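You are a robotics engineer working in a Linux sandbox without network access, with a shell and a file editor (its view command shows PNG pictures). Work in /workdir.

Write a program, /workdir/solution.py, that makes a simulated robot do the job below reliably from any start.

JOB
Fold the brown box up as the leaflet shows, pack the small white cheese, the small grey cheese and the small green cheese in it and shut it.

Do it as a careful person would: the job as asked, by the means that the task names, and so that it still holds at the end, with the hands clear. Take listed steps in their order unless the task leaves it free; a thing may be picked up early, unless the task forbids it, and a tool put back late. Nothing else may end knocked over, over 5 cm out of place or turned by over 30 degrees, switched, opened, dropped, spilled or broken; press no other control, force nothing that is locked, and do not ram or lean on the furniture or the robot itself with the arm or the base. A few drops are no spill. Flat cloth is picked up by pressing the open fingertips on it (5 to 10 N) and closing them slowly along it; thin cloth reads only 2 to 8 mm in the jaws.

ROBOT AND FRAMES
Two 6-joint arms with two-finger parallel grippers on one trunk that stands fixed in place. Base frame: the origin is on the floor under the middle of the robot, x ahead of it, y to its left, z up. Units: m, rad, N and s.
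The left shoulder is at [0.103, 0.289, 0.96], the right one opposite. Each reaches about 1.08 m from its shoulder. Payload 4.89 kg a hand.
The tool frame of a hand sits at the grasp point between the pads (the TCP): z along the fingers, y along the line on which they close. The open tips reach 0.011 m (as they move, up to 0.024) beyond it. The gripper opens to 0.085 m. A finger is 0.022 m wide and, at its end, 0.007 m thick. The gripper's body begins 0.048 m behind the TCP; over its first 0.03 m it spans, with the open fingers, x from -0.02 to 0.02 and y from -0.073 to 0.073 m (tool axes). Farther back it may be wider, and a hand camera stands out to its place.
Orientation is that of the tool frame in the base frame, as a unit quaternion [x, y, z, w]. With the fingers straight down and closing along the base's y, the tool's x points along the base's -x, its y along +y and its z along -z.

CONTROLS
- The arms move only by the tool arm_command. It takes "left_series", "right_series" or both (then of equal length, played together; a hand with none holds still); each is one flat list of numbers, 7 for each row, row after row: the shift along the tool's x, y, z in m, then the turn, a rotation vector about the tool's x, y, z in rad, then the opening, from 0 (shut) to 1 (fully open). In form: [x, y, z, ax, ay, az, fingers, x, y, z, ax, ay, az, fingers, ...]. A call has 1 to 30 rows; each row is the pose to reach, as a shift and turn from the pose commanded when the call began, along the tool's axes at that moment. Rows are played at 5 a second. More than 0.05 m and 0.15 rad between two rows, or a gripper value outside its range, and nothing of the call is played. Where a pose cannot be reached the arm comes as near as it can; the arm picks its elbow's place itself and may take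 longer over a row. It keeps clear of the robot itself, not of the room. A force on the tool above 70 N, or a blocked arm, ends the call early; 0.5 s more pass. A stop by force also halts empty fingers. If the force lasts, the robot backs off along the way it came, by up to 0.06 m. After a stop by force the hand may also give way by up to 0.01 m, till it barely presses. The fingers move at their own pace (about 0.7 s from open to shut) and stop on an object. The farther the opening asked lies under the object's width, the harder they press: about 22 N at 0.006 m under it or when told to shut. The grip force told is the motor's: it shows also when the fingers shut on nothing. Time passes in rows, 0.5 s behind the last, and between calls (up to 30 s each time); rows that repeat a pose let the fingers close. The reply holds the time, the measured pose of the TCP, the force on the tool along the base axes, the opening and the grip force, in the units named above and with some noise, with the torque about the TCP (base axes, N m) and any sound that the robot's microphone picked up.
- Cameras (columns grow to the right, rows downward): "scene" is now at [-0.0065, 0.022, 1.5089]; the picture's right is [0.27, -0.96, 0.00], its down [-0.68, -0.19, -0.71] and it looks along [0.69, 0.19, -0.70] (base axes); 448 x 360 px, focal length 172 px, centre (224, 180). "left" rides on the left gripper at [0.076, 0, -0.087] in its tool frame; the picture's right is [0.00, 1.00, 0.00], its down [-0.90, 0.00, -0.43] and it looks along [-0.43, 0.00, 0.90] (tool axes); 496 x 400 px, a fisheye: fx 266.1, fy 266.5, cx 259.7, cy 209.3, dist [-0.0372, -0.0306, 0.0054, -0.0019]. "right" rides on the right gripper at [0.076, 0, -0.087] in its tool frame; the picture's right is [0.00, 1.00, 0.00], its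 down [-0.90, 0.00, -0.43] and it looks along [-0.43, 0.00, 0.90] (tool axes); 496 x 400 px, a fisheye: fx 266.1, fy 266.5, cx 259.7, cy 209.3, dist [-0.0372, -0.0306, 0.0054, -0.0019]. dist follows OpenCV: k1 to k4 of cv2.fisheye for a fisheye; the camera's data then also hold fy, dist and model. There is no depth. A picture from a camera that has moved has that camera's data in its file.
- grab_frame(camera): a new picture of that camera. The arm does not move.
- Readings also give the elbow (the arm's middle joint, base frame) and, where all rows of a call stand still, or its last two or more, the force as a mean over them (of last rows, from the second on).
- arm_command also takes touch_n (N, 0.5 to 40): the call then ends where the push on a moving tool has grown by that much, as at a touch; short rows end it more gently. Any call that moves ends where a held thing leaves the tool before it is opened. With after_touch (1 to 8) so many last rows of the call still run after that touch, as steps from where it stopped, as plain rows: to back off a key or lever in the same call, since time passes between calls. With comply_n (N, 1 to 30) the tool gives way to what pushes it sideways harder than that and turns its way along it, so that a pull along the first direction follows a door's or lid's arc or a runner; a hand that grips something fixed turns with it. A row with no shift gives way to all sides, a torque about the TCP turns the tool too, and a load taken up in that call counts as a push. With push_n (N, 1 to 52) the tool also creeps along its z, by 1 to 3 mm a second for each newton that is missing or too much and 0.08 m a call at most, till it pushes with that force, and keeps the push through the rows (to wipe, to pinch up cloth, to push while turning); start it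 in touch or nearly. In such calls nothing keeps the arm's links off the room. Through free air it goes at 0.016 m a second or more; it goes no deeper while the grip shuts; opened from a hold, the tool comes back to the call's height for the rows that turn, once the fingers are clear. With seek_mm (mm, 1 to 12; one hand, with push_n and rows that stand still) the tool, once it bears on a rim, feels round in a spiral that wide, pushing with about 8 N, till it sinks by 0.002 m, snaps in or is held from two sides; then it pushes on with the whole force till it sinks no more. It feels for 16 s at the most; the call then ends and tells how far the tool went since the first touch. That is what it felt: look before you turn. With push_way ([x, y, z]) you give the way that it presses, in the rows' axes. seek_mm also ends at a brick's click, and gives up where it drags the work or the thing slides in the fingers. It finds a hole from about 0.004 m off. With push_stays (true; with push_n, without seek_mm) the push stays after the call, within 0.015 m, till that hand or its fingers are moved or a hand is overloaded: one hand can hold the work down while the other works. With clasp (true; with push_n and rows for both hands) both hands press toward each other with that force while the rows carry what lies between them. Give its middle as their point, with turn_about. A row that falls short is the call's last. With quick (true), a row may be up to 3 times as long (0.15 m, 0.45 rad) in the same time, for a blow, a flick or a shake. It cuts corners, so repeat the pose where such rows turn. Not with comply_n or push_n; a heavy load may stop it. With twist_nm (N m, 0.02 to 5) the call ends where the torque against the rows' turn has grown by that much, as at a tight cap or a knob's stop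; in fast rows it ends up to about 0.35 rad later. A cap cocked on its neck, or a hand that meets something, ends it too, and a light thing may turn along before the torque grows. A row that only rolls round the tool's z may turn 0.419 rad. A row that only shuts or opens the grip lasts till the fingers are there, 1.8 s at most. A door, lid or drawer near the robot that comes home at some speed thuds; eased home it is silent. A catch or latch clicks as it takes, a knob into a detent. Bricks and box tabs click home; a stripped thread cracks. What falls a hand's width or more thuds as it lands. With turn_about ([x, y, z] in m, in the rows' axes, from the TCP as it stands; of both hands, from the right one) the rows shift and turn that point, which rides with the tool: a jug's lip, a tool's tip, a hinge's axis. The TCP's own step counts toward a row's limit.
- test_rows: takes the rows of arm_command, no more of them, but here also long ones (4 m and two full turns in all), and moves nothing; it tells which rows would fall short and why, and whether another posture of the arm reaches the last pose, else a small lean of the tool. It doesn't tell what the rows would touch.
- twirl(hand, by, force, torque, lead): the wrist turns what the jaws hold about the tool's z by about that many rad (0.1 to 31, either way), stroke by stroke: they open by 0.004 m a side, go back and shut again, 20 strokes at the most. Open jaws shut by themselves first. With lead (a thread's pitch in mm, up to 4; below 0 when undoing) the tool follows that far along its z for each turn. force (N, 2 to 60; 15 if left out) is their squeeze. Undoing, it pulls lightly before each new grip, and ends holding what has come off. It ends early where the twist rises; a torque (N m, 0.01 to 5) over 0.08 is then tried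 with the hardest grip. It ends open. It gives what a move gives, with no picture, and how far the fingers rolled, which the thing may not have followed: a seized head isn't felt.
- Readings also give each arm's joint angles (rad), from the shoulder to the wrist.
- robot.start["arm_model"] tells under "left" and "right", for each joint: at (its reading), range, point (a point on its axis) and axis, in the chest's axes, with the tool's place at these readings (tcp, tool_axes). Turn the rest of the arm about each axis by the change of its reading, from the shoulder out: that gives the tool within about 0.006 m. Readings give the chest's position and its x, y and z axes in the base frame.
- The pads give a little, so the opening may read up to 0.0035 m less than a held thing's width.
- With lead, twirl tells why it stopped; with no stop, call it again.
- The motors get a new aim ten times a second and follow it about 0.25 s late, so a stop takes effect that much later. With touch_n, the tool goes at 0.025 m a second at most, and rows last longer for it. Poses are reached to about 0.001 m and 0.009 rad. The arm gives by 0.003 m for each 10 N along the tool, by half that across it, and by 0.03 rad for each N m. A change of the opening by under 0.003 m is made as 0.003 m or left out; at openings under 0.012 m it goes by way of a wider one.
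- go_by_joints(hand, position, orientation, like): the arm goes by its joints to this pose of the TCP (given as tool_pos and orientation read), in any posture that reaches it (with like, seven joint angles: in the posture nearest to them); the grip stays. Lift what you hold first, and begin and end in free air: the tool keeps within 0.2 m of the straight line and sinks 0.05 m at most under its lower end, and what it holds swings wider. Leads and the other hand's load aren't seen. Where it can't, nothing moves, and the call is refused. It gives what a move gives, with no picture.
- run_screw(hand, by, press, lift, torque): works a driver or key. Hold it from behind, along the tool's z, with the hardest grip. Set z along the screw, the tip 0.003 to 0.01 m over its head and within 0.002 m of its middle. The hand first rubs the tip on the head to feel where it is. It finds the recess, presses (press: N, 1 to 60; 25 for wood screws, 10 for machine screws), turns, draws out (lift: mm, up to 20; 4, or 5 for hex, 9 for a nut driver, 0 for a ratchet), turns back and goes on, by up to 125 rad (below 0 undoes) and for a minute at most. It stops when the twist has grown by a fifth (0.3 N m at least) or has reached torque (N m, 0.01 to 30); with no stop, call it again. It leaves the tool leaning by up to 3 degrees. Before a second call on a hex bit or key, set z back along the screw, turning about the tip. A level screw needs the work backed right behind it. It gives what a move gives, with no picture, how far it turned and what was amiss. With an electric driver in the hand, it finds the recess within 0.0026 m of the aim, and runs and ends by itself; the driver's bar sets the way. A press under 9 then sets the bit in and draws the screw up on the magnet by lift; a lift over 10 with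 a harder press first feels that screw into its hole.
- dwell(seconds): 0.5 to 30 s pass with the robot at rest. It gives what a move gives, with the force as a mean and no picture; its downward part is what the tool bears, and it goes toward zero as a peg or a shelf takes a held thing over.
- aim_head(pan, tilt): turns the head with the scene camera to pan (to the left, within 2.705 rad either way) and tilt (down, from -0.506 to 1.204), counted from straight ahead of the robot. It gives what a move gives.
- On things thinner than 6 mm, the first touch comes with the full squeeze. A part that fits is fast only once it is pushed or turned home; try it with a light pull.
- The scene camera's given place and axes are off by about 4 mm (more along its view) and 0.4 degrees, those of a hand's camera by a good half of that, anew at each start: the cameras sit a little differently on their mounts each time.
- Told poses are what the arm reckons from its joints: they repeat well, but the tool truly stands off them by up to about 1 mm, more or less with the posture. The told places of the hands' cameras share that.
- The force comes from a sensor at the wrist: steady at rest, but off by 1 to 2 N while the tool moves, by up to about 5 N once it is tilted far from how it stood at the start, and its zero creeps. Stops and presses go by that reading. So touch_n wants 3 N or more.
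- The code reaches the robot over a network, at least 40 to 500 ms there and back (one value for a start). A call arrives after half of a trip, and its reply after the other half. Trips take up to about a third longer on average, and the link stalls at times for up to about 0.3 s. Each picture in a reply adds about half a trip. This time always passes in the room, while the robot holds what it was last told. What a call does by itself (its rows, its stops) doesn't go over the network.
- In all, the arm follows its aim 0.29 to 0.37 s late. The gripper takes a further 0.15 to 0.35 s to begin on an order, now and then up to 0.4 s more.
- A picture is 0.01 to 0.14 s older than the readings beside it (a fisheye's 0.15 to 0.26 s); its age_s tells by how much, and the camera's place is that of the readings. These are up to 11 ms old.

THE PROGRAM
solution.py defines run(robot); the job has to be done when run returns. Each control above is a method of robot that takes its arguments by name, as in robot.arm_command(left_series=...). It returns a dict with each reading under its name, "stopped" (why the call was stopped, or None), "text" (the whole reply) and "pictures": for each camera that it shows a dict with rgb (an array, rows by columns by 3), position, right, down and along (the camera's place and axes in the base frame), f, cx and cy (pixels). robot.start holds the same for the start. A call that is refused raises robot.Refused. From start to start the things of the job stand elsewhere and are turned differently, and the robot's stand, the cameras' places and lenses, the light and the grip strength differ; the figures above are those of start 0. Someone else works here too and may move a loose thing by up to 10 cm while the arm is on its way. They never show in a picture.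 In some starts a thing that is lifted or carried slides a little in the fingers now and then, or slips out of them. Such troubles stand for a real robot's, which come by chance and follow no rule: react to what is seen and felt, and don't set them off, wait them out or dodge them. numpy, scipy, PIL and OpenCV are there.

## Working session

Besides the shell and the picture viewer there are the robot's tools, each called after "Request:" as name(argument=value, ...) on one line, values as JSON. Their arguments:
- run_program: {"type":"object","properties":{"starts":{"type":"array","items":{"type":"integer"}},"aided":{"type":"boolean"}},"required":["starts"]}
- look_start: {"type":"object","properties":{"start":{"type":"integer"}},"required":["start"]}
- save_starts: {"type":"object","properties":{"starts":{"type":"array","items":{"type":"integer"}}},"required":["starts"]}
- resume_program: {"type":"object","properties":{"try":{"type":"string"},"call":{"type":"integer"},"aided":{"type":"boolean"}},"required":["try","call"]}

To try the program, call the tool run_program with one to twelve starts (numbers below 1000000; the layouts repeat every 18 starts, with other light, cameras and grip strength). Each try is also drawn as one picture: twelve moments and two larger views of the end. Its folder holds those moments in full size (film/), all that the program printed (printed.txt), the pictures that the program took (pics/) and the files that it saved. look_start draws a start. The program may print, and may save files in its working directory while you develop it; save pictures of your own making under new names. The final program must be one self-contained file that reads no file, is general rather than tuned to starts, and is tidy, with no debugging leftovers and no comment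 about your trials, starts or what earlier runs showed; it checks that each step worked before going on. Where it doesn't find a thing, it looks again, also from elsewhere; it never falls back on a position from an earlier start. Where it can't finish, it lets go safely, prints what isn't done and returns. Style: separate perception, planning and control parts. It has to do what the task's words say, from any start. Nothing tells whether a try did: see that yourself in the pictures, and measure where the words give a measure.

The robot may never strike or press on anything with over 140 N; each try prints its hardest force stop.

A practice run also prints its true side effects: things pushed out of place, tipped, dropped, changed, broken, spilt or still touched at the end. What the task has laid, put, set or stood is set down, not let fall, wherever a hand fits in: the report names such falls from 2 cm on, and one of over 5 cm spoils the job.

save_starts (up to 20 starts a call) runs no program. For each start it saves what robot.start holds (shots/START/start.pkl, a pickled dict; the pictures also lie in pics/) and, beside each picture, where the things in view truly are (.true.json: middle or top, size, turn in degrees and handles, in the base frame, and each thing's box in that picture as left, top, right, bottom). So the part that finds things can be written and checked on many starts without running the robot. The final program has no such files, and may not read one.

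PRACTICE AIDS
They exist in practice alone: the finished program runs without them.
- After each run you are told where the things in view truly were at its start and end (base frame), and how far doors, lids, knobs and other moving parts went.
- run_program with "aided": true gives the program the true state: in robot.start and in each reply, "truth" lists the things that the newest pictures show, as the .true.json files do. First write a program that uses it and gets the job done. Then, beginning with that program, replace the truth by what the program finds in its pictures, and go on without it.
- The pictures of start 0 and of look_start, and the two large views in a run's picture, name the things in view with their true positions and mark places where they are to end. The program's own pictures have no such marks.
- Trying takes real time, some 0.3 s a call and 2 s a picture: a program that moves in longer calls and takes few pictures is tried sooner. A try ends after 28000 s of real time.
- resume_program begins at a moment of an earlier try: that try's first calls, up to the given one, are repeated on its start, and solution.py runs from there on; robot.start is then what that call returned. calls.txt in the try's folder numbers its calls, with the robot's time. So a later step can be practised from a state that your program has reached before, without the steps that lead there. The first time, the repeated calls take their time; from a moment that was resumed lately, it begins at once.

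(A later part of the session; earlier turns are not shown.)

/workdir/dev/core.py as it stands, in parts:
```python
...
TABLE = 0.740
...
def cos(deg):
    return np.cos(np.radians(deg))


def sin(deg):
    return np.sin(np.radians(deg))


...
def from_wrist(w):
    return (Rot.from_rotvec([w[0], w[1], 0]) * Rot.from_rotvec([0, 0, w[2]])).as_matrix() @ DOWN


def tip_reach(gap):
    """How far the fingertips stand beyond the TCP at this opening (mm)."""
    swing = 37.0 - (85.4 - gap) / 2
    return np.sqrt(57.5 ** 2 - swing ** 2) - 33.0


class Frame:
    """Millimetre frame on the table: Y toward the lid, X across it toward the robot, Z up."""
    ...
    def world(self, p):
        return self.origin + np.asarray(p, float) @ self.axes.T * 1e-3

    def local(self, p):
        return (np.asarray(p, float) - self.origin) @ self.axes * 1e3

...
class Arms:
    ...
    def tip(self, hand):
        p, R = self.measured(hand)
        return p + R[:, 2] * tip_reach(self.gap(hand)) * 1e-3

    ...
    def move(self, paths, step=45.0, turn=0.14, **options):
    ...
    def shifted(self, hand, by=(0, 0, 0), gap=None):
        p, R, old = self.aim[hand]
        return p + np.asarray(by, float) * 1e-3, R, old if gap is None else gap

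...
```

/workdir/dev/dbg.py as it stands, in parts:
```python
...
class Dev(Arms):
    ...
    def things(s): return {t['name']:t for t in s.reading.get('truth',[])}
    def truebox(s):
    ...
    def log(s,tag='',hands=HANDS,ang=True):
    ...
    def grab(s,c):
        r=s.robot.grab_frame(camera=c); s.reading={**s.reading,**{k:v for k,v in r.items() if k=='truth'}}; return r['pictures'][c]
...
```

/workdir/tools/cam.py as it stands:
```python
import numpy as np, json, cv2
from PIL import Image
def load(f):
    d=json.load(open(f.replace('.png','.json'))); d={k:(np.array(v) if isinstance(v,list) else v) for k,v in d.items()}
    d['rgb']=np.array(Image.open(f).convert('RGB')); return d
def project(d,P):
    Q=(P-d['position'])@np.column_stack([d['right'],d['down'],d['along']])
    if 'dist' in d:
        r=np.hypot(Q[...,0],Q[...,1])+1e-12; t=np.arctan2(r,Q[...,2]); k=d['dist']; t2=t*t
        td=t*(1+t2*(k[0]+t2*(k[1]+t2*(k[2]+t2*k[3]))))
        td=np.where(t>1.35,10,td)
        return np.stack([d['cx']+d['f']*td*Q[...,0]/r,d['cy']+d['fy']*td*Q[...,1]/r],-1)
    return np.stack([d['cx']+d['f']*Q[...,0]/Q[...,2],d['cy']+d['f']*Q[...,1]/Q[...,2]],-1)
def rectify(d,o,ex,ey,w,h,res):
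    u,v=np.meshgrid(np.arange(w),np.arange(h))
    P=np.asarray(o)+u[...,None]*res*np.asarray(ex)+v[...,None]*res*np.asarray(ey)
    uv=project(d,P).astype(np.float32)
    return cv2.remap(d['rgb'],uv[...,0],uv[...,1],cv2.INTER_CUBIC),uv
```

Request:
resume_program(try="033_start14", call=152, aided=true)

```text
start 14: the program ran to its end; ended at 381 s after 24 calls; force stops 0; side effects: none; picture: runs/034_start14/film.png
truly, at the start (base frame, m): brown box middle [0.775, -0.041, 0.741], turned -177.0 degrees; small white cheese middle [0.955, 0.268, 0.749], turned -139.0 degrees; brown box inside top [0.775, -0.043, 0.743], turned -177.0 degrees; small grey cheese middle [0.643, 0.237, 0.749], turned -159.0 degrees; small green cheese middle [0.941, 0.164, 0.749], turned 173.0 degrees; brown box right lid wing middle [0.684, -0.256, 0.741], turned to 0.0 degrees (shut 90.0, open 0.0); brown box lid middle [0.784, -0.248, 0.741], turned to 0.0 degrees (shut 90.0, open 0.0); brown box right back ear middle [0.669, -0.152, 0.741], turned to 0.0 degrees (shut 90.0, open 0.0); brown box back wall middle [0.78, -0.147, 0.741], turned to -0.0 degrees (shut 90.0, open 0.0); brown box lid flap middle [0.789, -0.344, 0.741], turned to 0.0 degrees (shut 90.0, open 0.0); brown box left lid wing middle [0.885, -0.247, 0.741], turned to 0.0 degrees (shut 90.0, open 0.0); brown box right side middle [0.664, -0.046, 0.741], turned to 0.0 degrees (shut 90.0, open 0.0); brown box left back ear middle [0.891, -0.142, 0.741], turned to 0.0 degrees (shut 90.0, open 0.0); brown box left side middle [0.886, -0.036, 0.741], turned to 0.0 degrees (shut 90.0, open 0.0); brown box right front ear middle [0.659, 0.061, 0.741], turned to -0.0 degrees (shut 90.0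, open 0.0); brown box front wall middle [0.77, 0.065, 0.741], turned to -0.0 degrees (shut 90.0, open 0.0)
truly, at the end (base frame, m): brown box middle [0.738, -0.097, 0.741], turned 179.0 degrees; small white cheese middle [0.955, 0.268, 0.749], turned -139.0 degrees; brown box inside top [0.738, -0.099, 0.743], turned 179.0 degrees; small grey cheese middle [0.643, 0.237, 0.749], turned -159.0 degrees; small green cheese middle [0.941, 0.164, 0.749], turned 173.0 degrees; brown box wall top middle [0.739, -0.019, 0.791], turned to 74.6 degrees (shut 90.0, open 0.0); brown box front wall middle [0.739, -0.015, 0.766], turned to 89.7 degrees (shut 90.0, open 0.0); brown box inner wall middle [0.739, -0.022, 0.768], turned to 104.7 degrees (shut 90.0, open 0.0); brown box lid flap middle [0.739, -0.027, 0.771], turned to 86.8 degrees (shut 90.0, open 0.0); brown box right front ear middle [0.682, -0.017, 0.766], turned to 89.6 degrees (shut 90.0, open 0.0); brown box lid middle [0.737, -0.104, 0.791], turned to 92.5 degrees (shut 90.0, open 0.0); brown box back wall middle [0.736, -0.18, 0.766], turned to 87.4 degrees (shut 90.0, open 0.0); brown box right lid wing middle [0.655, -0.099, 0.772], turned to 87.7 degrees (shut 90.0, open 0.0); brown box left lid wing middle [0.82, -0.103, 0.772], turned to 87.7 degrees (shut 90.0, open 0.0); brown box right side middle [0.651, -0.095, 0.766], turned to 89.2 degrees (shut 90.0, open 0.0); brown box left side middle [0.824, -0.099, 0.766], turned to 89.2 degrees (shut 90.0, open 0.0)
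truly, parts that move: brown box right lid wing turns from 90 (shut) to 0 (open) degrees: 0 at the start, 0 to 87.7 on the way, 87.7 at the end; brown box lid turns from 90 (shut) to 0 (open) degrees: 0 at the start, 0 to 92.5 on the way, 92.5 at the end; brown box right back ear turns from 90 (shut) to 0 (open) degrees: 0 at the start, 0 to 93.1 on the way, 89.6 at the end; brown box back wall turns from 90 (shut) to 0 (open) degrees: -0 at the start, -0 to 90.6 on the way, 87.4 at the end; brown box lid flap turns from 90 (shut) to 0 (open) degrees: 0 at the start, 0 to 101.4 on the way, 86.8 at the end; brown box left lid wing turns from 90 (shut) to 0 (open) degrees: 0 at the start, 0 to 87.7 on the way, 87.7 at the end; brown box right side turns from 90 (shut) to 0 (open) degrees: 0 at the start, 0 to 89.2 on the way, 89.2 at the end; brown box left back ear turns from 90 (shut) to 0 (open) degrees: 0 at the start, 0 to 92.5 on the way, 89.6 at the end
.2 79.9) e(0.5 -0.2 0.0) F(-1.7 -0.4 2.8) g85/1 |R(-0.2 48.5 58.8) e(-0.1 0.3 1.1) F(0.6 2.3 2.0) g85/0 | Rbe=93 bw=90 lid=70 flap=69 Rw=87 Lw=87 B(0 4 1) 0,0
328.2 160 90 |L(0.0 -79.0 78.1) e(0.0 0.2 0.6) F(-1.3 -2.7 2.6) g85/1 |R(-0.2 48.8 58.6) e(-0.2 0.6 0.9) F(0.1 3.4 1.9) g85/0 | Rbe=93 bw=90 lid=70 flap=88 Rw=87 Lw=87 B(0 3 1) 0,0
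329.4 160 104 |L(0.5 -73.1 78.1) e(0.5 -0.4 0.9) F(-0.2 -3.0 2.5) g85/1 |R(-0.1 48.9 58.5) e(-0.1 0.7 0.8) F(0.3 4.0 1.6) g85/0 | Rbe=93 bw=88 lid=71 flap=101 Rw=87 Lw=87 B(0 3 1) 0,0
330.5 165 100 |L(0.8 -76.3 65.3) e(0.8 -0.0 0.8) F(-0.5 -1.8 2.7) g85/0 |R(0.1 48.4 54.4) e(0.2 1.0 1.7) F(0.5 3.5 2.7) g85/0 | Rbe=93 bw=89 lid=75 flap=99 Rw=87 Lw=87 B(0 3 1) 0,0
331.6 168.5 96 |L(0.7 -78.8 56.5) e(0.7 -0.2 1.0) F(-1.1 -1.9 1.6) g85/1 |R(0.1 47.1 50.8) e(0.1 0.3 1.5) F(0.6 4.0 2.5) g85/0 | Rbe=93 bw=90 lid=78 flap=97 Rw=87 Lw=87 B(0 3 1) 0,0
332.7 171 |L(0.9 -78.9 55.4) e(0.9 -0.3 -0.1) F(-0.8 -2.3 0.0) g85/0 |R(-0.1 46.9 48.7) e(-0.1 0.6 2.8) F(1.5 3.6 6.3) g86/0 | Rbe=93 bw=90 lid=78 flap=96 Rw=87 Lw=87 B(0 3 1) 0,0
333.8 174 |L(1.1 -78.6 55.1) e(1.1 -0.1 -0.2) F(0.1 -1.5 -0.3) g85/0 |R(-0.2 47.0 46.3) e(-0.2 1.1 3.4) F(1.2 3.7 7.0) g86/1 | Rbe=93 bw=89 lid=81 flap=95 Rw=87 Lw=87 B(0 3 1) 0,0
335.0 flap let go |L(0.1 -110.5 68.6) e(0.2 0.4 0.4) F(-0.2 0.4 0.7) g85/0 |R(-0.0 46.1 44.1) e(0.0 0.3 1.3) F(0.2 1.2 2.1) g85/0 | Rbe=90 bw=87 lid=85 flap=92 Rw=87 Lw=87 B(0 0 1) 0,0
336.1 177 |R(-0.0 45.0 40.9) e(0.0 -0.5 1.1) F(0.4 0.3 3.3) g85/0 | Rbe=89 bw=87 lid=88 flap=90 Rw=88 Lw=88 B(0 -1 1) 0,0
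337.2 180 |R(0.2 44.9 38.2) e(0.1 -0.2 1.5) F(0.7 -0.4 4.2) g85/0 | Rbe=90 bw=87 lid=90 flap=89 Rw=88 Lw=88 B(0 -1 1) 0,0
338.3 182 |R(0.1 44.6 36.1) e(0.0 -0.5 2.0) F(0.4 -0.1 4.1) g85/1 | Rbe=90 bw=87 lid=92 flap=87 Rw=88 Lw=88 B(0 -1 1) 0,0
345.0 held |R(0.4 44.8 35.2) e(0.3 -0.3 1.1) F(0.9 -0.1 3.5) g85/0 | Rbe=90 bw=87 lid=92 flap=87 Rw=88 Lw=88 B(0 0 1) 0,0
346.3 ease |R(0.2 50.6 41.0) e(0.2 -0.1 0.5) F(0.8 0.2 0.5) g85/0 | Rbe=90 bw=87 lid=92 flap=87 Rw=88 Lw=88 B(0 1 1) 0,0
348.1 off |R(0.7 50.6 161.3) e(0.7 0.0 0.8) F(1.1 0.6 0.3) g85/0 | bw=87 lid=92 flap=87 Rw=88 Lw=88 B(0 1 1) 0,0
358.8 later |R(0.7 50.7 161.2) e(0.6 0.1 0.7) F(1.2 0.9 0.0) g85/0 | bw=87 lid=92 flap=87 Rw=88 Lw=88 B(0 1 1) 0,0
369.5 later |R(0.7 50.7 161.2) e(0.6 0.1 0.7) F(0.6 0.9 -0.3) g85/0 | bw=87 lid=92 flap=87 Rw=88 Lw=88 B(0 1 1) 0,0
380.2 later |R(0.7 50.7 161.2) e(0.6 0.1 0.7) F(0.8 0.8 0.1) g85/0 | bw=87 lid=92 flap=87 Rw=88 Lw=88 B(0 1 1) 0,0
```

```bash
cd /workdir && head -6 runs/034_start14/printed.txt | cut -c1-220; ls runs/034_start14/pics; tail -5 runs/034_start14/calls.txt
```

```text
321.2 120 |R(0.3 73.1 112.6) e(0.3 0.3 0.7) F(1.0 1.3 1.9) g85/0 | Rbe=93 bw=91 lid=28 flap=48 Rw=86 Lw=85 B(0 0 1) 0,0
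322.9 155 |R(0.5 49.4 62.6) e(0.4 0.6 0.7) F(1.1 2.1 1.5) g86/0 | Rbe=93 bw=91 lid=62 flap=48 Rw=87 Lw=87 B(0 -1 1) 0,0
324.6 at flap |L(0.0 -90.9 108.4) e(-0.0 -0.1 0.6) F(-0.8 1.1 2.2) g85/0 |R(0.5 48.9 62.5) e(0.5 0.1 0.7) F(0.9 0.1 2.0) g85/0 | Rbe=93 bw=91 lid=62 flap=53 Rw=87 Lw=87 B(-1 -4 1) 0,0
325.6 157 58 |L(0.2 -87.7 92.5) e(0.1 0.0 0.6) F(-0.6 1.2 3.8) g85/1 |R(0.2 48.6 61.5) e(0.2 -0.1 0.6) F(1.0 0.3 0.6) g85/0 | Rbe=93 bw=91 lid=66 flap=59 Rw=87 Lw=87 B(0 2 1) 0,0
326.9 160 72 |L(0.5 -86.2 79.9) e(0.5 -0.2 0.0) F(-1.7 -0.4 2.8) g85/1 |R(-0.2 48.5 58.8) e(-0.1 0.3 1.1) F(0.6 2.3 2.0) g85/0 | Rbe=93 bw=90 lid=70 flap=69 Rw=87 Lw=87 B(0 4 1) 0,0
328.2 160 90 |L(0.0 -79.0 78.1) e(0.0 0.2 0.6) F(-1.3 -2.7 2.6) g85/1 |R(-0.2 48.8 58.6) e(-0.2 0.6 0.9) F(0.1 3.4 1.9) g85/0 | Rbe=93 bw=90 lid=70 flap=88 Rw=87 Lw=87 B(0 3 1) 0,0
196_scene.json
196_scene.png
223_right.json
223_right.png
172 348.1 s arm_command
173 358.8 s dwell
174 369.5 s dwell
175 380.2 s dwell
176 380.5 s grab_frame
```

View /workdir/runs/034_start14/film.png

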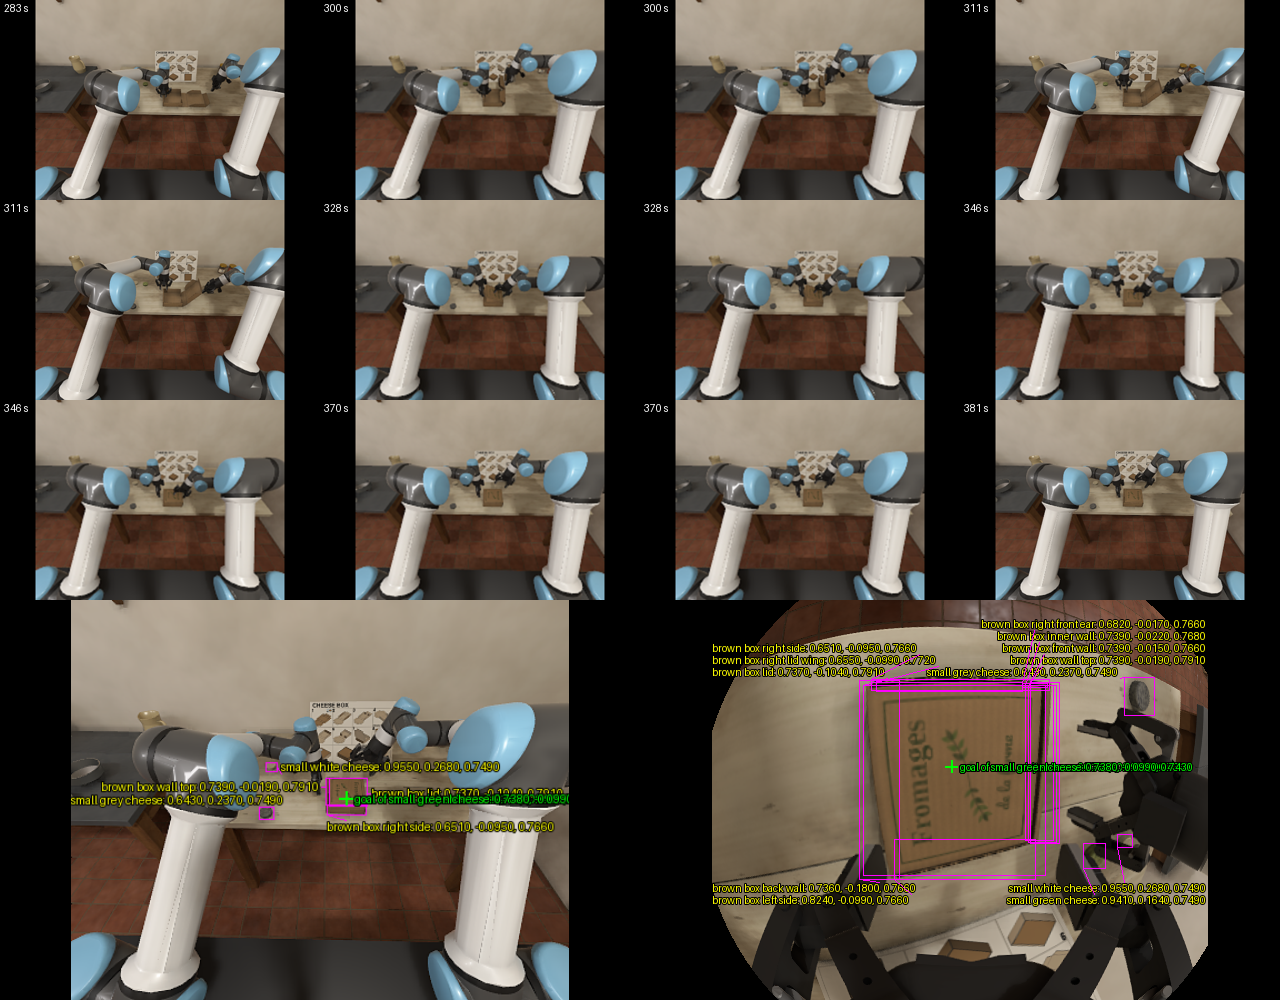

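```bash
cd /workdir && cat tools/top.py; python3 - <<'E'
import json,glob,pickle,numpy as np
for s in range(18):
    th={}
    for f in glob.glob(f'shots/{s}/pics/*.true.json'):
        for t in json.load(open(f))['things']:
            if 'moves' not in t: th[t['name']]=t
    b=th.get('brown box'); d=pickle.load(open(f'shots/{s}/start.pkl','rb'))
    print(s,b and (b['centre'],b['yaw'],b['size']),[(k.split()[1][:3],*t['centre'][:2]) for k,t in sorted(th.items(),reverse=True) if 'cheese' in k],[k for k in th if 'cheese' not in k and 'brown' not in k],np.round(d['left_tool_pos'],2),np.round(d['right_tool_pos'],2),d['head pan, tilt'] if 'head pan, tilt' in d else '')
print(d.keys()); print({k:(v if k!='rgb' else v.shape) for k,v in d['pictures']['left'].items()})
E
```

```text
import sys,pickle; sys.path.insert(0,'/workdir/tools')
from cam import *
M=np.zeros((3*400,6*330,3),np.uint8)
ims=[]
for s in range(18):
    d=pickle.load(open(f'/workdir/shots/{s}/start.pkl','rb'))['pictures']['scene']
    res=0.0028; im,_=rectify(d,[1.25,0.55,0.74],[0,-1,0],[-1,0,0],450,270,res)
    im=np.ascontiguousarray(im)
    for x in (0.6,0.7,0.8,0.9,1.0,1.1):
        for y in np.arange(-0.6,0.51,0.1):
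            cv2.circle(im,(int((0.55-y)/res),int((1.25-x)/res)),1 if abs(y)>1e-6 else 2,(0,0,255),-1)
    cv2.putText(im,str(s),(5,20),0,0.7,(255,255,0),2); ims.append(im)
ims+= [ims[0]*0]*2
Image.fromarray(np.vstack([np.hstack(ims[i*4:i*4+4]) for i in range(5)])).save('/workdir/view/a.png')
0 ([0.849, 0.042, 0.741], 164.0, [0.173, 0.163, 0.003]) [('whi', 0.683, 0.216), ('gre', 0.802, 0.312), ('gre', 0.935, 0.286)] [] [0.53 0.43 1.01] [ 0.55 -0.09  0.99] [0.271, 0.777]
1 ([0.817, -0.061, 0.741], -175.0, [0.173, 0.163, 0.003]) [('whi', 0.675, 0.325), ('gre', 0.921, 0.363), ('gre', 0.927, 0.251)] [] [0.63 0.33 0.99] [ 0.58 -0.14  1.03] [0.183, 0.756]
2 ([0.837, -0.155, 0.741], -162.0, [0.173, 0.163, 0.003]) [('whi', 0.724, 0.049), ('gre', 0.865, 0.132), ('gre', 0.829, 0.232)] [] [0.61 0.25 1.04] [ 0.66 -0.3   1.05] [0.028, 0.763]
3 ([0.73, 0.013, 0.741], -164.0, [0.173, 0.163, 0.003]) [('whi', 0.652, 0.215), ('gre', 0.952, 0.074), ('gre', 0.915, 0.205)] [] [0.65 0.39 1.  ] [ 0.55 -0.1   1.01] [0.164, 0.7]
4 ([0.752, -0.058, 0.741], -158.0, [0.173, 0.163, 0.003]) [('whi', 0.761, 0.202), ('gre', 0.884, 0.177), ('gre', 0.76, 0.314)] [] [0.51 0.24 1.07] [ 0.61 -0.12  1.01] [0.141, 0.792]
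5 ([0.78, -0.139, 0.741], -172.0, [0.173, 0.163, 0.003]) [('whi', 1.054, 0.163), ('gre', 0.736, 0.109), ('gre', 0.943, 0.004)] [] [0.61 0.3  1.02] [ 0.66 -0.3   0.99] [0.223, 0.534]
6 ([0.756, -0.168, 0.741], -177.0, [0.173, 0.163, 0.003]) [('whi', 0.747, 0.215), ('gre', 0.832, 0.158), ('gre', 1.048, 0.081)] [] [0.55 0.31 1.04] [ 0.56 -0.21  1.01] [0.131, 0.742]
7 ([0.837, -0.118, 0.741], 162.0, [0.173, 0.163, 0.003]) [('whi', 0.701, 0.189), ('gre', 0.86, 0.137), ('gre', 0.828, 0.267)] [] [0.72 0.33 0.98] [ 0.58 -0.16  1.03] [0.211, 0.689]
8 ([0.849, -0.238, 0.741], 13.0, [0.173, 0.163, 0.003]) [('whi', 0.877, 0.202), ('gre', 0.998, 0.025), ('gre', 0.991, 0.115)] [] [0.65 0.18 0.98] [ 0.64 -0.26  1.03] [-0.017, 0.73]
9 ([0.774, -0.073, 0.741], 166.0, [0.173, 0.163, 0.003]) [('whi', 0.976, 0.031), ('gre', 0.963, 0.202), ('gre', 0.746, 0.209)] [] [0.66 0.38 1.07] [ 0.52 -0.21  1.01] [0.211, 0.82]
10 ([0.737, -0.012, 0.741], -151.0, [0.173, 0.163, 0.003]) [('whi', 0.908, 0.174), ('gre', 0.743, 0.311), ('gre', 0.8, 0.211)] [] [0.5  0.34 0.98] [ 0.53 -0.19  1.04] [-0.002, 0.686]
11 ([0.754, -0.111, 0.741], 156.0, [0.173, 0.163, 0.003]) [('whi', 0.822, 0.148), ('gre', 0.969, -0.112), ('gre', 1.026, -0.016)] [] [0.53 0.17 1.03] [ 0.56 -0.21  1.06] [-0.014, 0.742]
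12 ([0.759, -0.224, 0.741], -153.0, [0.173, 0.163, 0.003]) [('whi', 0.862, 0.153), ('gre', 0.715, 0.098), ('gre', 0.944, 0.041)] [] [0.65 0.18 1.04] [ 0.63 -0.39  1.04] [-0.03, 0.785]
13 ([0.748, -0.277, 0.741], 180.0, [0.173, 0.163, 0.003]) [('whi', 0.677, -0.023), ('gre', 0.886, -0.037), ('gre', 0.887, 0.104)] [] [0.6  0.13 1.04] [ 0.68 -0.33  0.98] [-0.106, 0.777]
14 ([0.775, -0.041, 0.741], -177.0, [0.173, 0.163, 0.003]) [('whi', 0.955, 0.268), ('gre', 0.643, 0.237), ('gre', 0.941, 0.164)] [] [0.63 0.38 1.02] [ 0.71 -0.24  1.  ] [0.021, 0.808]
15 ([0.804, -0.12, 0.741], -177.0, [0.173, 0.163, 0.003]) [('whi', 0.674, 0.124), ('gre', 0.87, 0.156), ('gre', 0.993, 0.048)] [] [0.54 0.29 1.08] [ 0.53 -0.18  1.  ] [0.106, 0.667]
16 ([0.827, -0.189, 0.741], -175.0, [0.173, 0.163, 0.003]) [('whi', 0.76, 0.154), ('gre', 0.872, 0.131), ('gre', 0.991, 0.129)] [] [0.54 0.17 0.99] [ 0.67 -0.34  1.04] [-0.003, 0.733]
17 ([0.743, -0.251, 0.741], -158.0, [0.173, 0.163, 0.003]) [('whi', 0.713, 0.155), ('gre', 0.759, 0.043), ('gre', 0.614, 0.053)] [] [0.66 0.21 1.02] [ 0.67 -0.38  1.05] [-0.227, 0.714]
dict_keys(['stopped', 'text', 'clock', 'left_tool_pos', 'left_orientation', 'left_ft_force', 'left_moment', 'left_finger_gap', 'left_finger_force', 'left_joint angles', 'left_elbow', 'right_tool_pos', 'right_orientation', 'right_ft_force', 'right_moment', 'right_finger_gap', 'right_finger_force', 'right_joint angles', 'right_elbow', 'chest position', 'chest axes', 'head pan, tilt', 'pictures', 'arm_model'])
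{'position': array([0.581 , 0.2098, 1.1033]), 'right': array([-5.e-04,  1.e+00, -8.e-04]), 'down': array([9.029e-01, 8.000e-04, 4.298e-01]), 'along': array([ 4.298e-01, -6.000e-04, -9.029e-01]), 'f': 266.1, 'cx': 259.7, 'cy': 209.3, 'fy': 266.5, 'dist': array([-0.0372, -0.0306,  0.0054, -0.0019]), 'model': 'fisheye', 'age_s': 0.216, 'rgb': (400, 496, 3)}
```

```bash
cd /workdir && python3 tools/top.py
```

```text
(no output)
```

View /workdir/view/a.png

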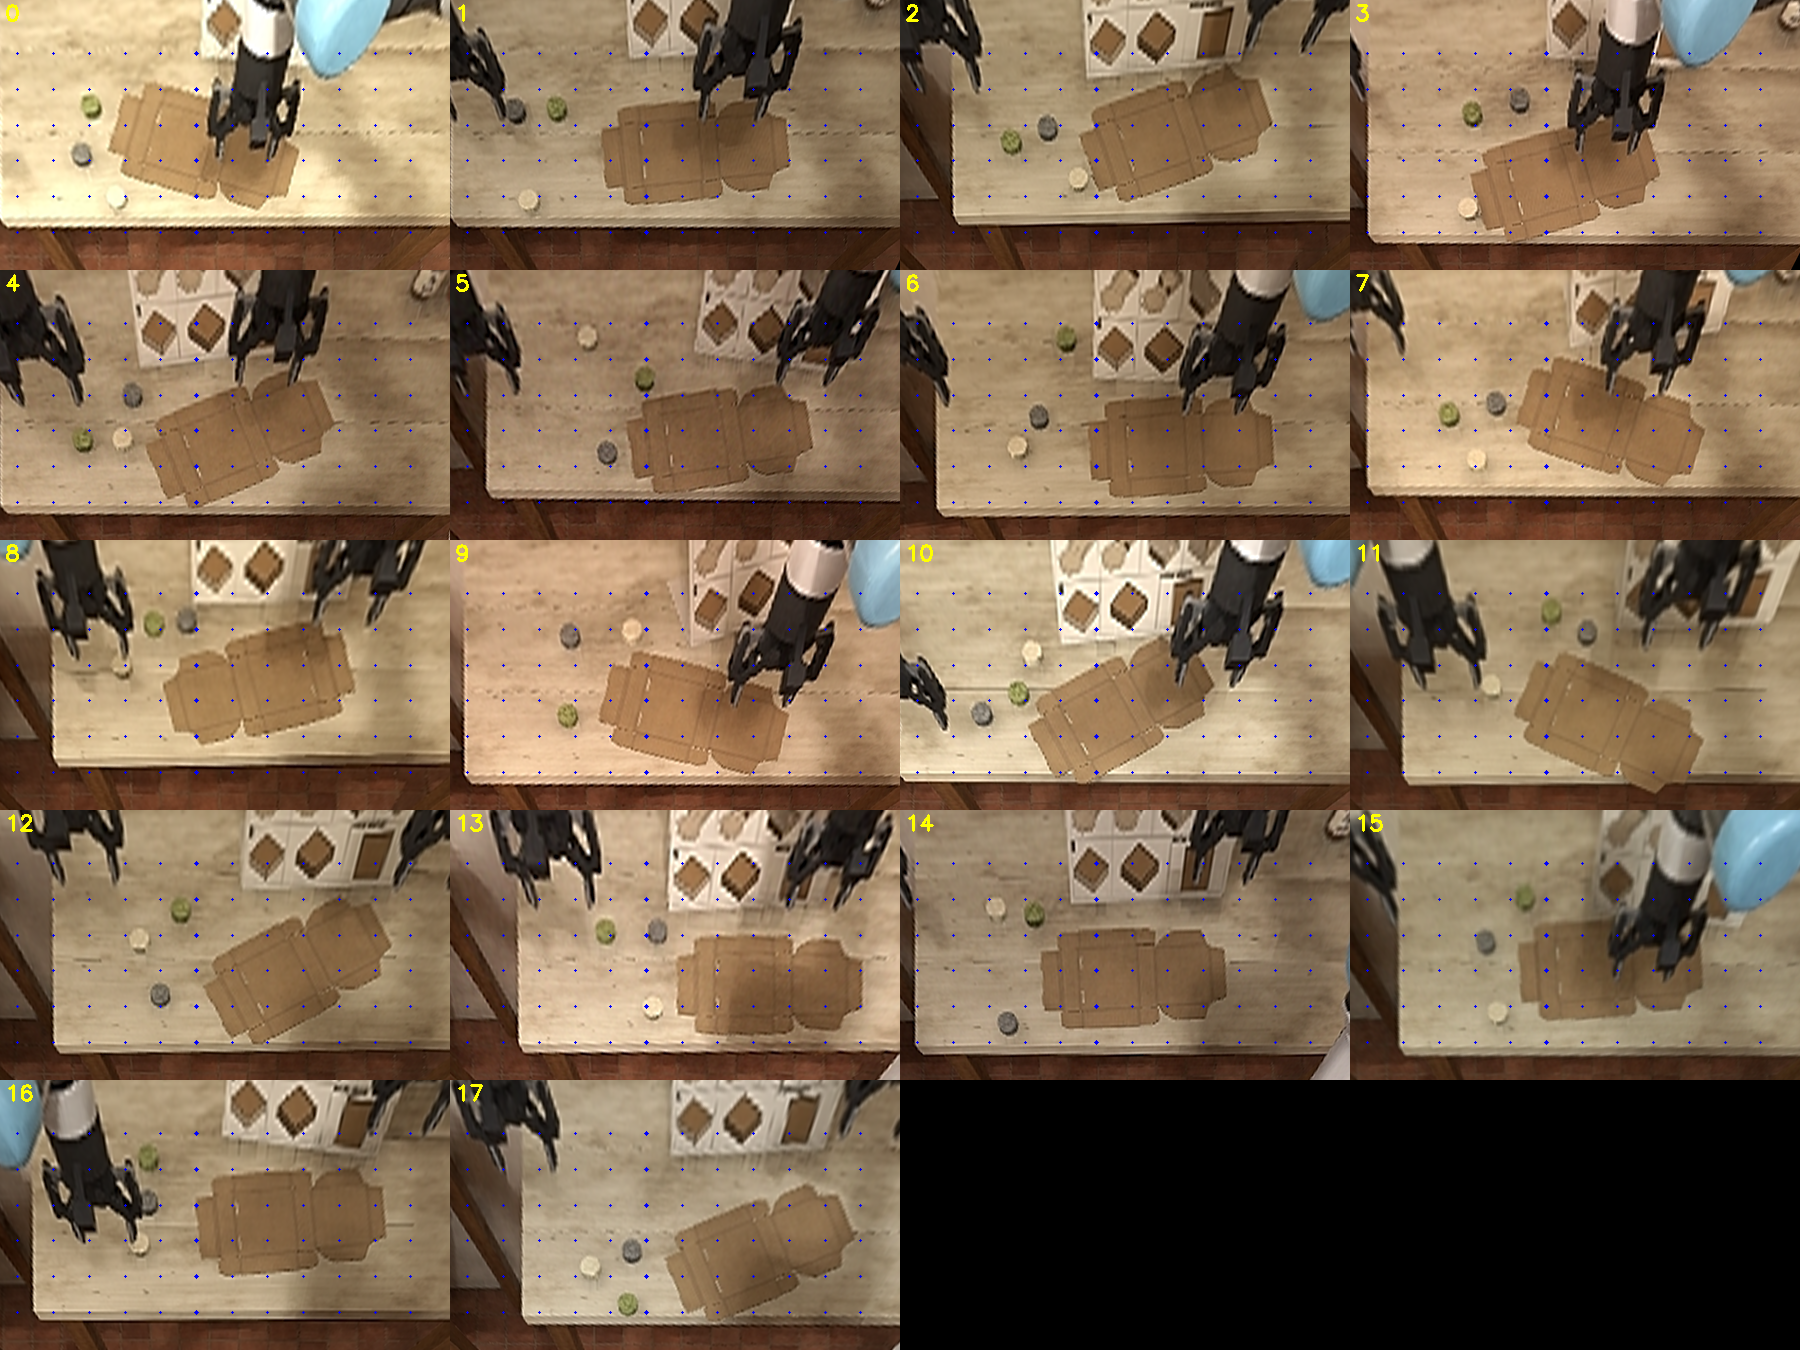

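```bash
cd /workdir && python3 - <<'E'
import sys,glob; sys.path.insert(0,'tools')
from cam import *
fs=[f'shots/{s}/pics/000_right.png' for s in (0,3,5,9,11,15)]+sorted(glob.glob('runs/02[2-8]*/pics/[01][0-9][1-9]_[lr]*.png'))[-4:]+['runs/032_start14/pics/'+sorted(__import__('os').listdir('runs/032_start14/pics'))[-1],'runs/034_start14/pics/223_right.png']
print(fs)
T=[]
for f in fs:
    im=np.array(Image.open(f).convert('RGB')); g=cv2.GaussianBlur(im.astype(np.float32),(0,0),0.8)+4
    u=np.log(g[...,0]/g[...,2])
    c=cv2.applyColorMap(np.clip(u/1.2*255,0,255).astype(np.uint8),cv2.COLORMAP_TURBO)[...,::-1]
    T.append(cv2.resize(np.hstack([im,c]),None,fx=0.62,fy=0.62,interpolation=cv2.INTER_AREA))
while len(T)%3: T.append(T[0]*0)
Image.fromarray(np.vstack([np.hstack(T[i:i+3]) for i in range(0,len(T),3)])).save('view/a.png')
E
```

```text
['shots/0/pics/000_right.png', 'shots/3/pics/000_right.png', 'shots/5/pics/000_right.png', 'shots/9/pics/000_right.png', 'shots/11/pics/000_right.png', 'shots/15/pics/000_right.png', 'runs/024_start14/pics/123_left.png', 'runs/025_start14/pics/124_left.png', 'runs/027_start14/pics/184_right.png', 'runs/028_start14/pics/179_right.png', 'runs/032_start14/pics/236_right.png', 'runs/034_start14/pics/223_right.png']
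```

View /workdir/view/a.png

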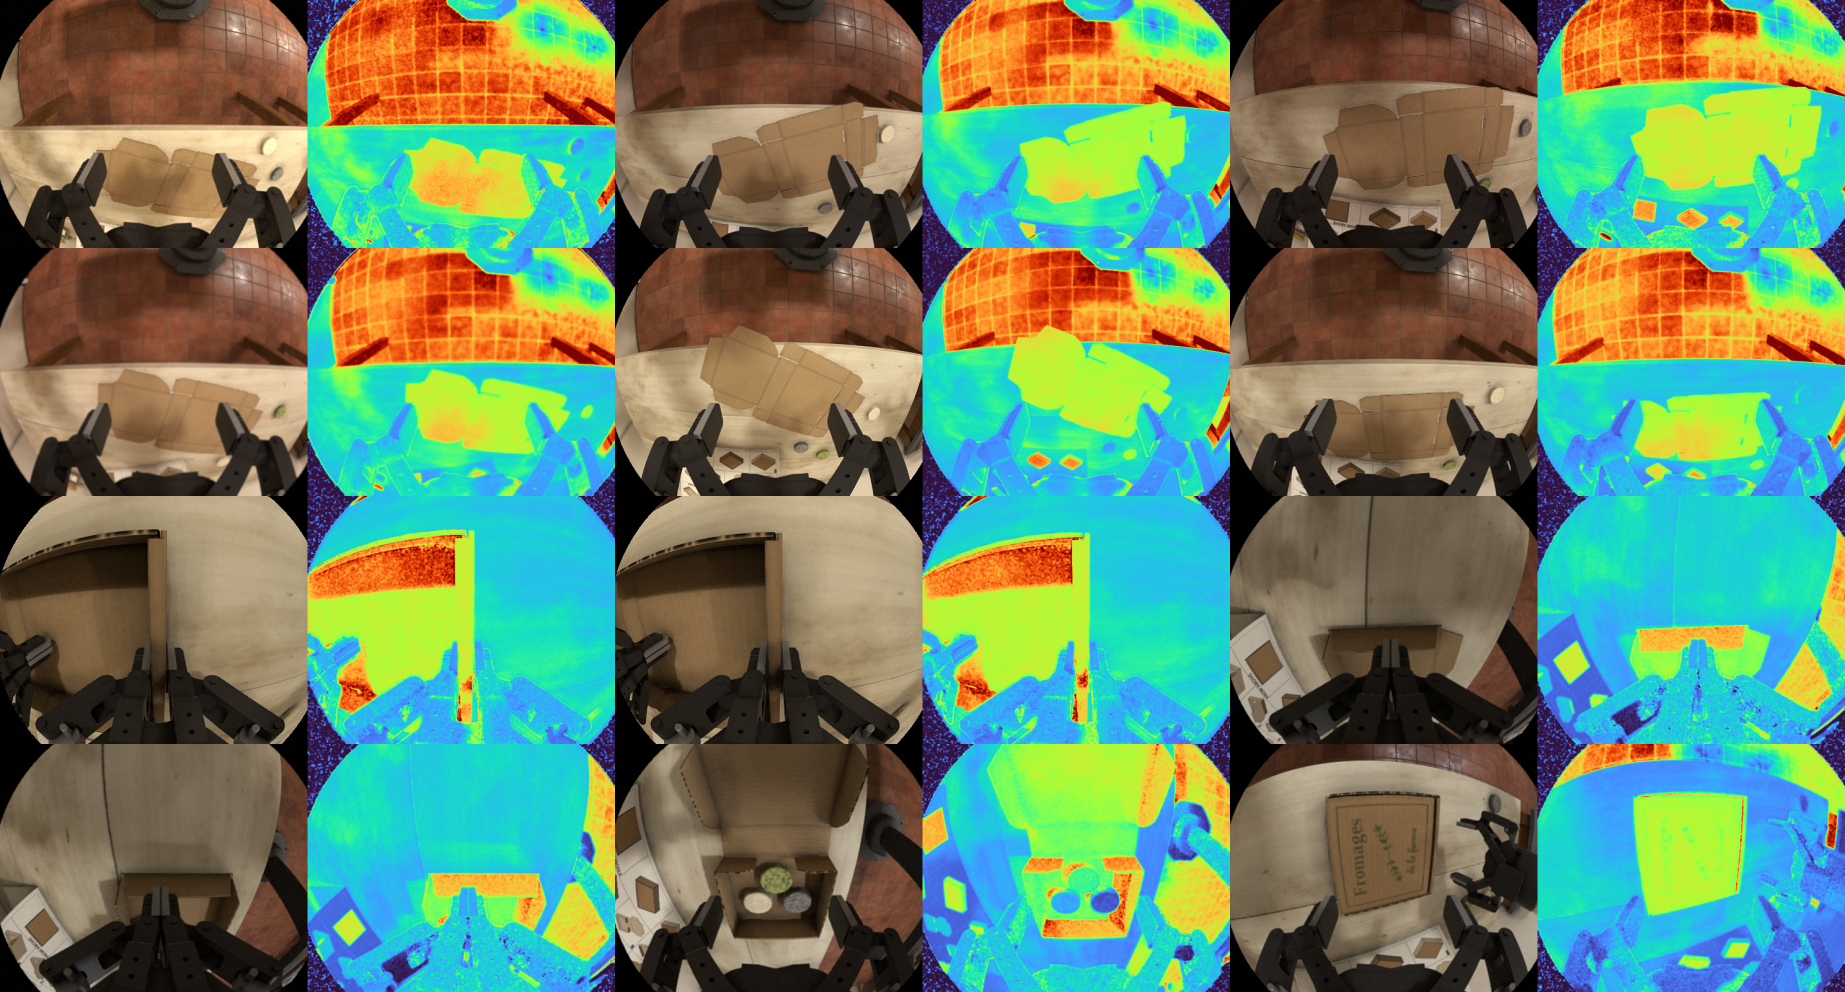

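```bash
cd /workdir && sed -n '/inner wall over/,$p' runs/026_start14/printed.txt | sed 's/|R([^|]*|/|/' | cut -c1-230; sed -n '50,78p' runs/026_start14/calls.txt | tr '\n' ';'; grep -h -A0 '>>\|STOP' runs/0*/printed.txt | sed 's/[0-9.]\+/N/g' | sort | uniq -c | sort -rn | head -20
```

```text
115.7 inner wall over |L(-0.2 -107.8 8.6) e(-0.2 0.0 2.8) F(2.4 -3.9 7.1) g0/26 | Rs=76 Ls=76 Rfe=84 Lfe=82 wt=18 iw=155 B(-1 2 1) 0,0
122.1 inner wall creased |L(0.2 -165.6 84.7) e(0.3 0.4 -0.1) F(0.2 -0.1 0.4) g0/26 | Rs=76 Ls=76 Rfe=84 Lfe=82 wt=8 iw=90 B(-1 2 1) 0,0
125.7 front wall pried |L(0.1 -87.1 30.0) e(0.1 -3.3 0.3) F(1.1 -9.6 1.9) g86/2 | Rs=76 Ls=76 Rfe=84 Lfe=82 fw=24 wt=10 iw=90 B(-1 2 1) 0,0
127.6 to 70 |L(-0.1 -57.7 61.8) e(-0.0 -0.1 1.0) F(0.6 -1.6 2.1) g85/1 | Rs=76 Ls=76 Rfe=84 Lfe=83 fw=69 wt=9 iw=88 B(-1 2 1) 0,0
128.8 to 89 |L(0.2 -43.3 67.8) e(0.2 -0.2 1.3) F(-0.7 -2.8 3.6) g85/2 | Rs=76 Ls=76 Rfe=95 Lfe=95 fw=87 wt=7 iw=80 B(-1 2 1) 0,0
131.3 over |L(0.6 -67.1 55.4) e(0.8 -0.0 0.6) F(0.4 -0.3 2.7) g34/1 | Rs=77 Ls=77 Rfe=89 Lfe=89 fw=87 wt=6 iw=78 B(-1 2 1) 0,0
133.4 upright |L(-0.2 -62.1 53.0) e(-0.0 2.0 8.9) F(2.0 0.4 15.1) g36/4 | Rs=79 Ls=79 Rfe=93 Lfe=93 fw=91 wt=5 iw=92 B(-1 2 1) 0,0
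134.5 34 |L(-0.3 -62.8 44.4) e(-0.1 1.4 10.2) F(1.7 -1.2 17.7) g37/7 | Rs=81 Ls=81 Rfe=90 Lfe=90 fw=90 wt=8 iw=104 B(-1 2 1) 0,0
136.3 20 |L(-0.4 -67.0 40.3) e(0.0 0.0 0.0) F(1.3 0.8 6.6) g34/1 | Rs=82 Ls=82 Rfe=90 Lfe=90 fw=89 wt=17 iw=106 B(-1 2 1) 0,0
    STOP stopped in row 2 (left hand): the held thing left the tool; the commanded pose is now the measured one
138.2 aside |L(35.3 -72.8 31.6) e(-6.2 5.0 11.2) F(-12.8 12.1 20.4) g36/8 | Rs=84 Ls=84 Rfe=89 Lfe=89 fw=89 wt=23 iw=114 B(1 -1 1) 0,0
140.9 sandwich |L(38.5 -77.8 22.6) e(-3.0 0.8 3.6) F(-5.5 1.3 8.9) g13/24 | Rs=87 Ls=87 Rfe=90 Lfe=90 fw=90 wt=48 iw=124 B(1 -1 1) 0,0
146.5 touch |L(39.5 -78.9 20.8) e(-2.2 -0.2 1.8) F(0.3 -0.7 2.6) g9/15 | Rs=88 Ls=88 Rfe=90 Lfe=90 fw=90 wt=59 iw=120 B(2 -1 1) 0,0
148.6 press 15 |L(39.6 -78.8 20.8) e(-2.0 -0.2 1.8) F(1.6 -0.7 1.6) g9/14 | Rs=88 Ls=88 Rfe=90 Lfe=90 fw=90 wt=60 iw=120 B(3 -1 2) 0,0
150.6 press 25 |L(39.8 -78.8 20.7) e(-1.8 -0.2 1.7) F(0.1 -0.2 -0.2) g9/15 | Rs=88 Ls=88 Rfe=90 Lfe=90 fw=90 wt=60 iw=119 B(3 -1 2) 0,0
152.7 press 35 |L(39.9 -78.9 20.7) e(-1.7 -0.3 1.7) F(0.2 -1.0 -0.8) g9/14 | Rs=88 Ls=88 Rfe=90 Lfe=90 fw=90 wt=61 iw=118 B(3 -1 2) 0,0
154.8 press 45 |L(39.9 -79.1 20.6) e(-1.7 -0.5 1.6) F(0.6 -2.3 -1.4) g10/15 | Rs=89 Ls=89 Rfe=90 Lfe=90 fw=90 wt=81 iw=100 B(3 -1 2) 0,1
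    >> heard: click, click
50 101.0 s dwell;51 103.0 s arm_command;52 104.9 s arm_command;53 106.5 s arm_command;54 107.5 s arm_command;55 109.1 s arm_command;56 111.0 s arm_command;57 112.2 s arm_command;58 115.7 s arm_command;59 120.4 s dwell;60 122.1 s arm_command;61 124.2 s arm_command;62 125.7 s arm_command;63 127.6 s arm_command;64 128.8 s arm_command;65 131.3 s arm_command;66 133.4 s arm_command;67 134.5 s arm_command;68 136.3 s arm_command;69 138.2 s arm_command;70 140.9 s arm_command;71 142.8 s arm_command;72 144.9 s arm_command;73 146.5 s arm_command;74 148.6 s arm_command;75 150.6 s arm_command;76 152.7 s arm_command;77 154.8 s arm_command;     80 --
     40     >> stops so far: N, the hardest at N N
      9     >> right hand out of reach, approached as far as the arm can: row N (row N: joint N at its end (N is at the shoulder); short by N m and N
      7     >> stopped in row N (right hand): the force on the tool changed by as much as was asked; the commanded pose now lies on the row's lin
      7     >> left hand out of reach, approached as far as the arm can: row N (row N: joint N at its end (N is at the shoulder); short by N m and N 
      3     >> stopped in row N (right hand): the force on the tool changed by as much as was asked; the commanded pose now lies on the row's line, as far 
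      3     >> stopped in row N (left hand): the force on the tool changed by as much as was asked; the commanded pose now lies on the row's line, as far a
      3     >> stopped in row N (left hand): the force on the tool changed by as much as was asked; the commanded pose now lies on the row's line
      2     STOP stopped in row N (left hand): the held thing left the tool; the commanded pose is now the measured one
      1 STOPPED stopped in row N (right hand): the force on the tool changed by as much as was asked; the commanded pose now lies on the row's line, as far along as the tool got
      1 STOPPED stopped in row N (left hand): the force on the tool changed by as much as was asked; the commanded pose now lies on the row's line, as far along as the tool got
      1     STOP stopped in row N (left hand): the force on the tool passed its limit at N N (the readings are from after the stop); the commanded pose is now the mea
      1     >> taken
      1     >> stopped in row N (right hand): the force on the tool changed by as much as was asked; the commanded pose now lies on the row's line, as far along as the tool got
      1     >> stopped in row N (left hand): the force on the tool changed by as much as was asked; the commanded pose now lies on the row's line, as far along as the tool got
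      1     >> left hand out of reach, approached as far as the arm can: row N (row N: joint N at its end (N is at the shoulder); short by N m and N
      1     >> heard: click, click
```

```bash
cd /workdir && cat > dev/e8.py <<'E'
def run(robot):
    a=Dev(robot); a.box=box=a.truebox() if a.reading['text'] else Frame(0.849,-0.238,np.radians(103))
    a.only=[]
    h='right'
    c=box.world((0,55,0))
    def P(x,y,z,roll): return np.array([x,y,TABLE+(z+tip_reach(85))*1e-3]),from_wrist([0,0,np.radians(roll)]),85
    a.move({'left':a.shifted('left',(0,150,0))})
    a.move({h:[P(c[0],c[1],80,-90),P(c[0],c[1],10,-90)]})
    a.move({h:P(c[0],c[1],-2,-90)},touch_n=3); a.log('touch',[h])
    z=box.local(a.tip(h))[2]-2.0
    a.move({h:P(c[0],c[1],z,-90)}); a.log('press',[h])
    def show():
        b=a.things().get('brown box')
        if b:
            y=np.radians(b['yaw']+90); print('   centre',np.round(np.array(b['centre'][:2])+0.055*np.array([np.cos(y),np.sin(y)]),3),b['yaw'],'tool',np.round(a.tip(h)[:2],3))
    a.grab('scene'); show()
    a.move({h:P(0.76,-0.2,z,-90)},step=15); a.log('drag',[h]); show()
    for r in (-45,0,45,77):
        a.move({h:P(0.76,-0.2,z,r)},turn=0.1); a.log(f'roll {r}',[h]); show()
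    a.move({h:P(0.76,-0.2,100,77)}); a.grab('scene'); show()
E
./mk dev/fold.py dev/e8.py && python3 tools/dry.py 8 1
```

```text
calls 12 time 21 worst [  0.  331.6  52.2]
```

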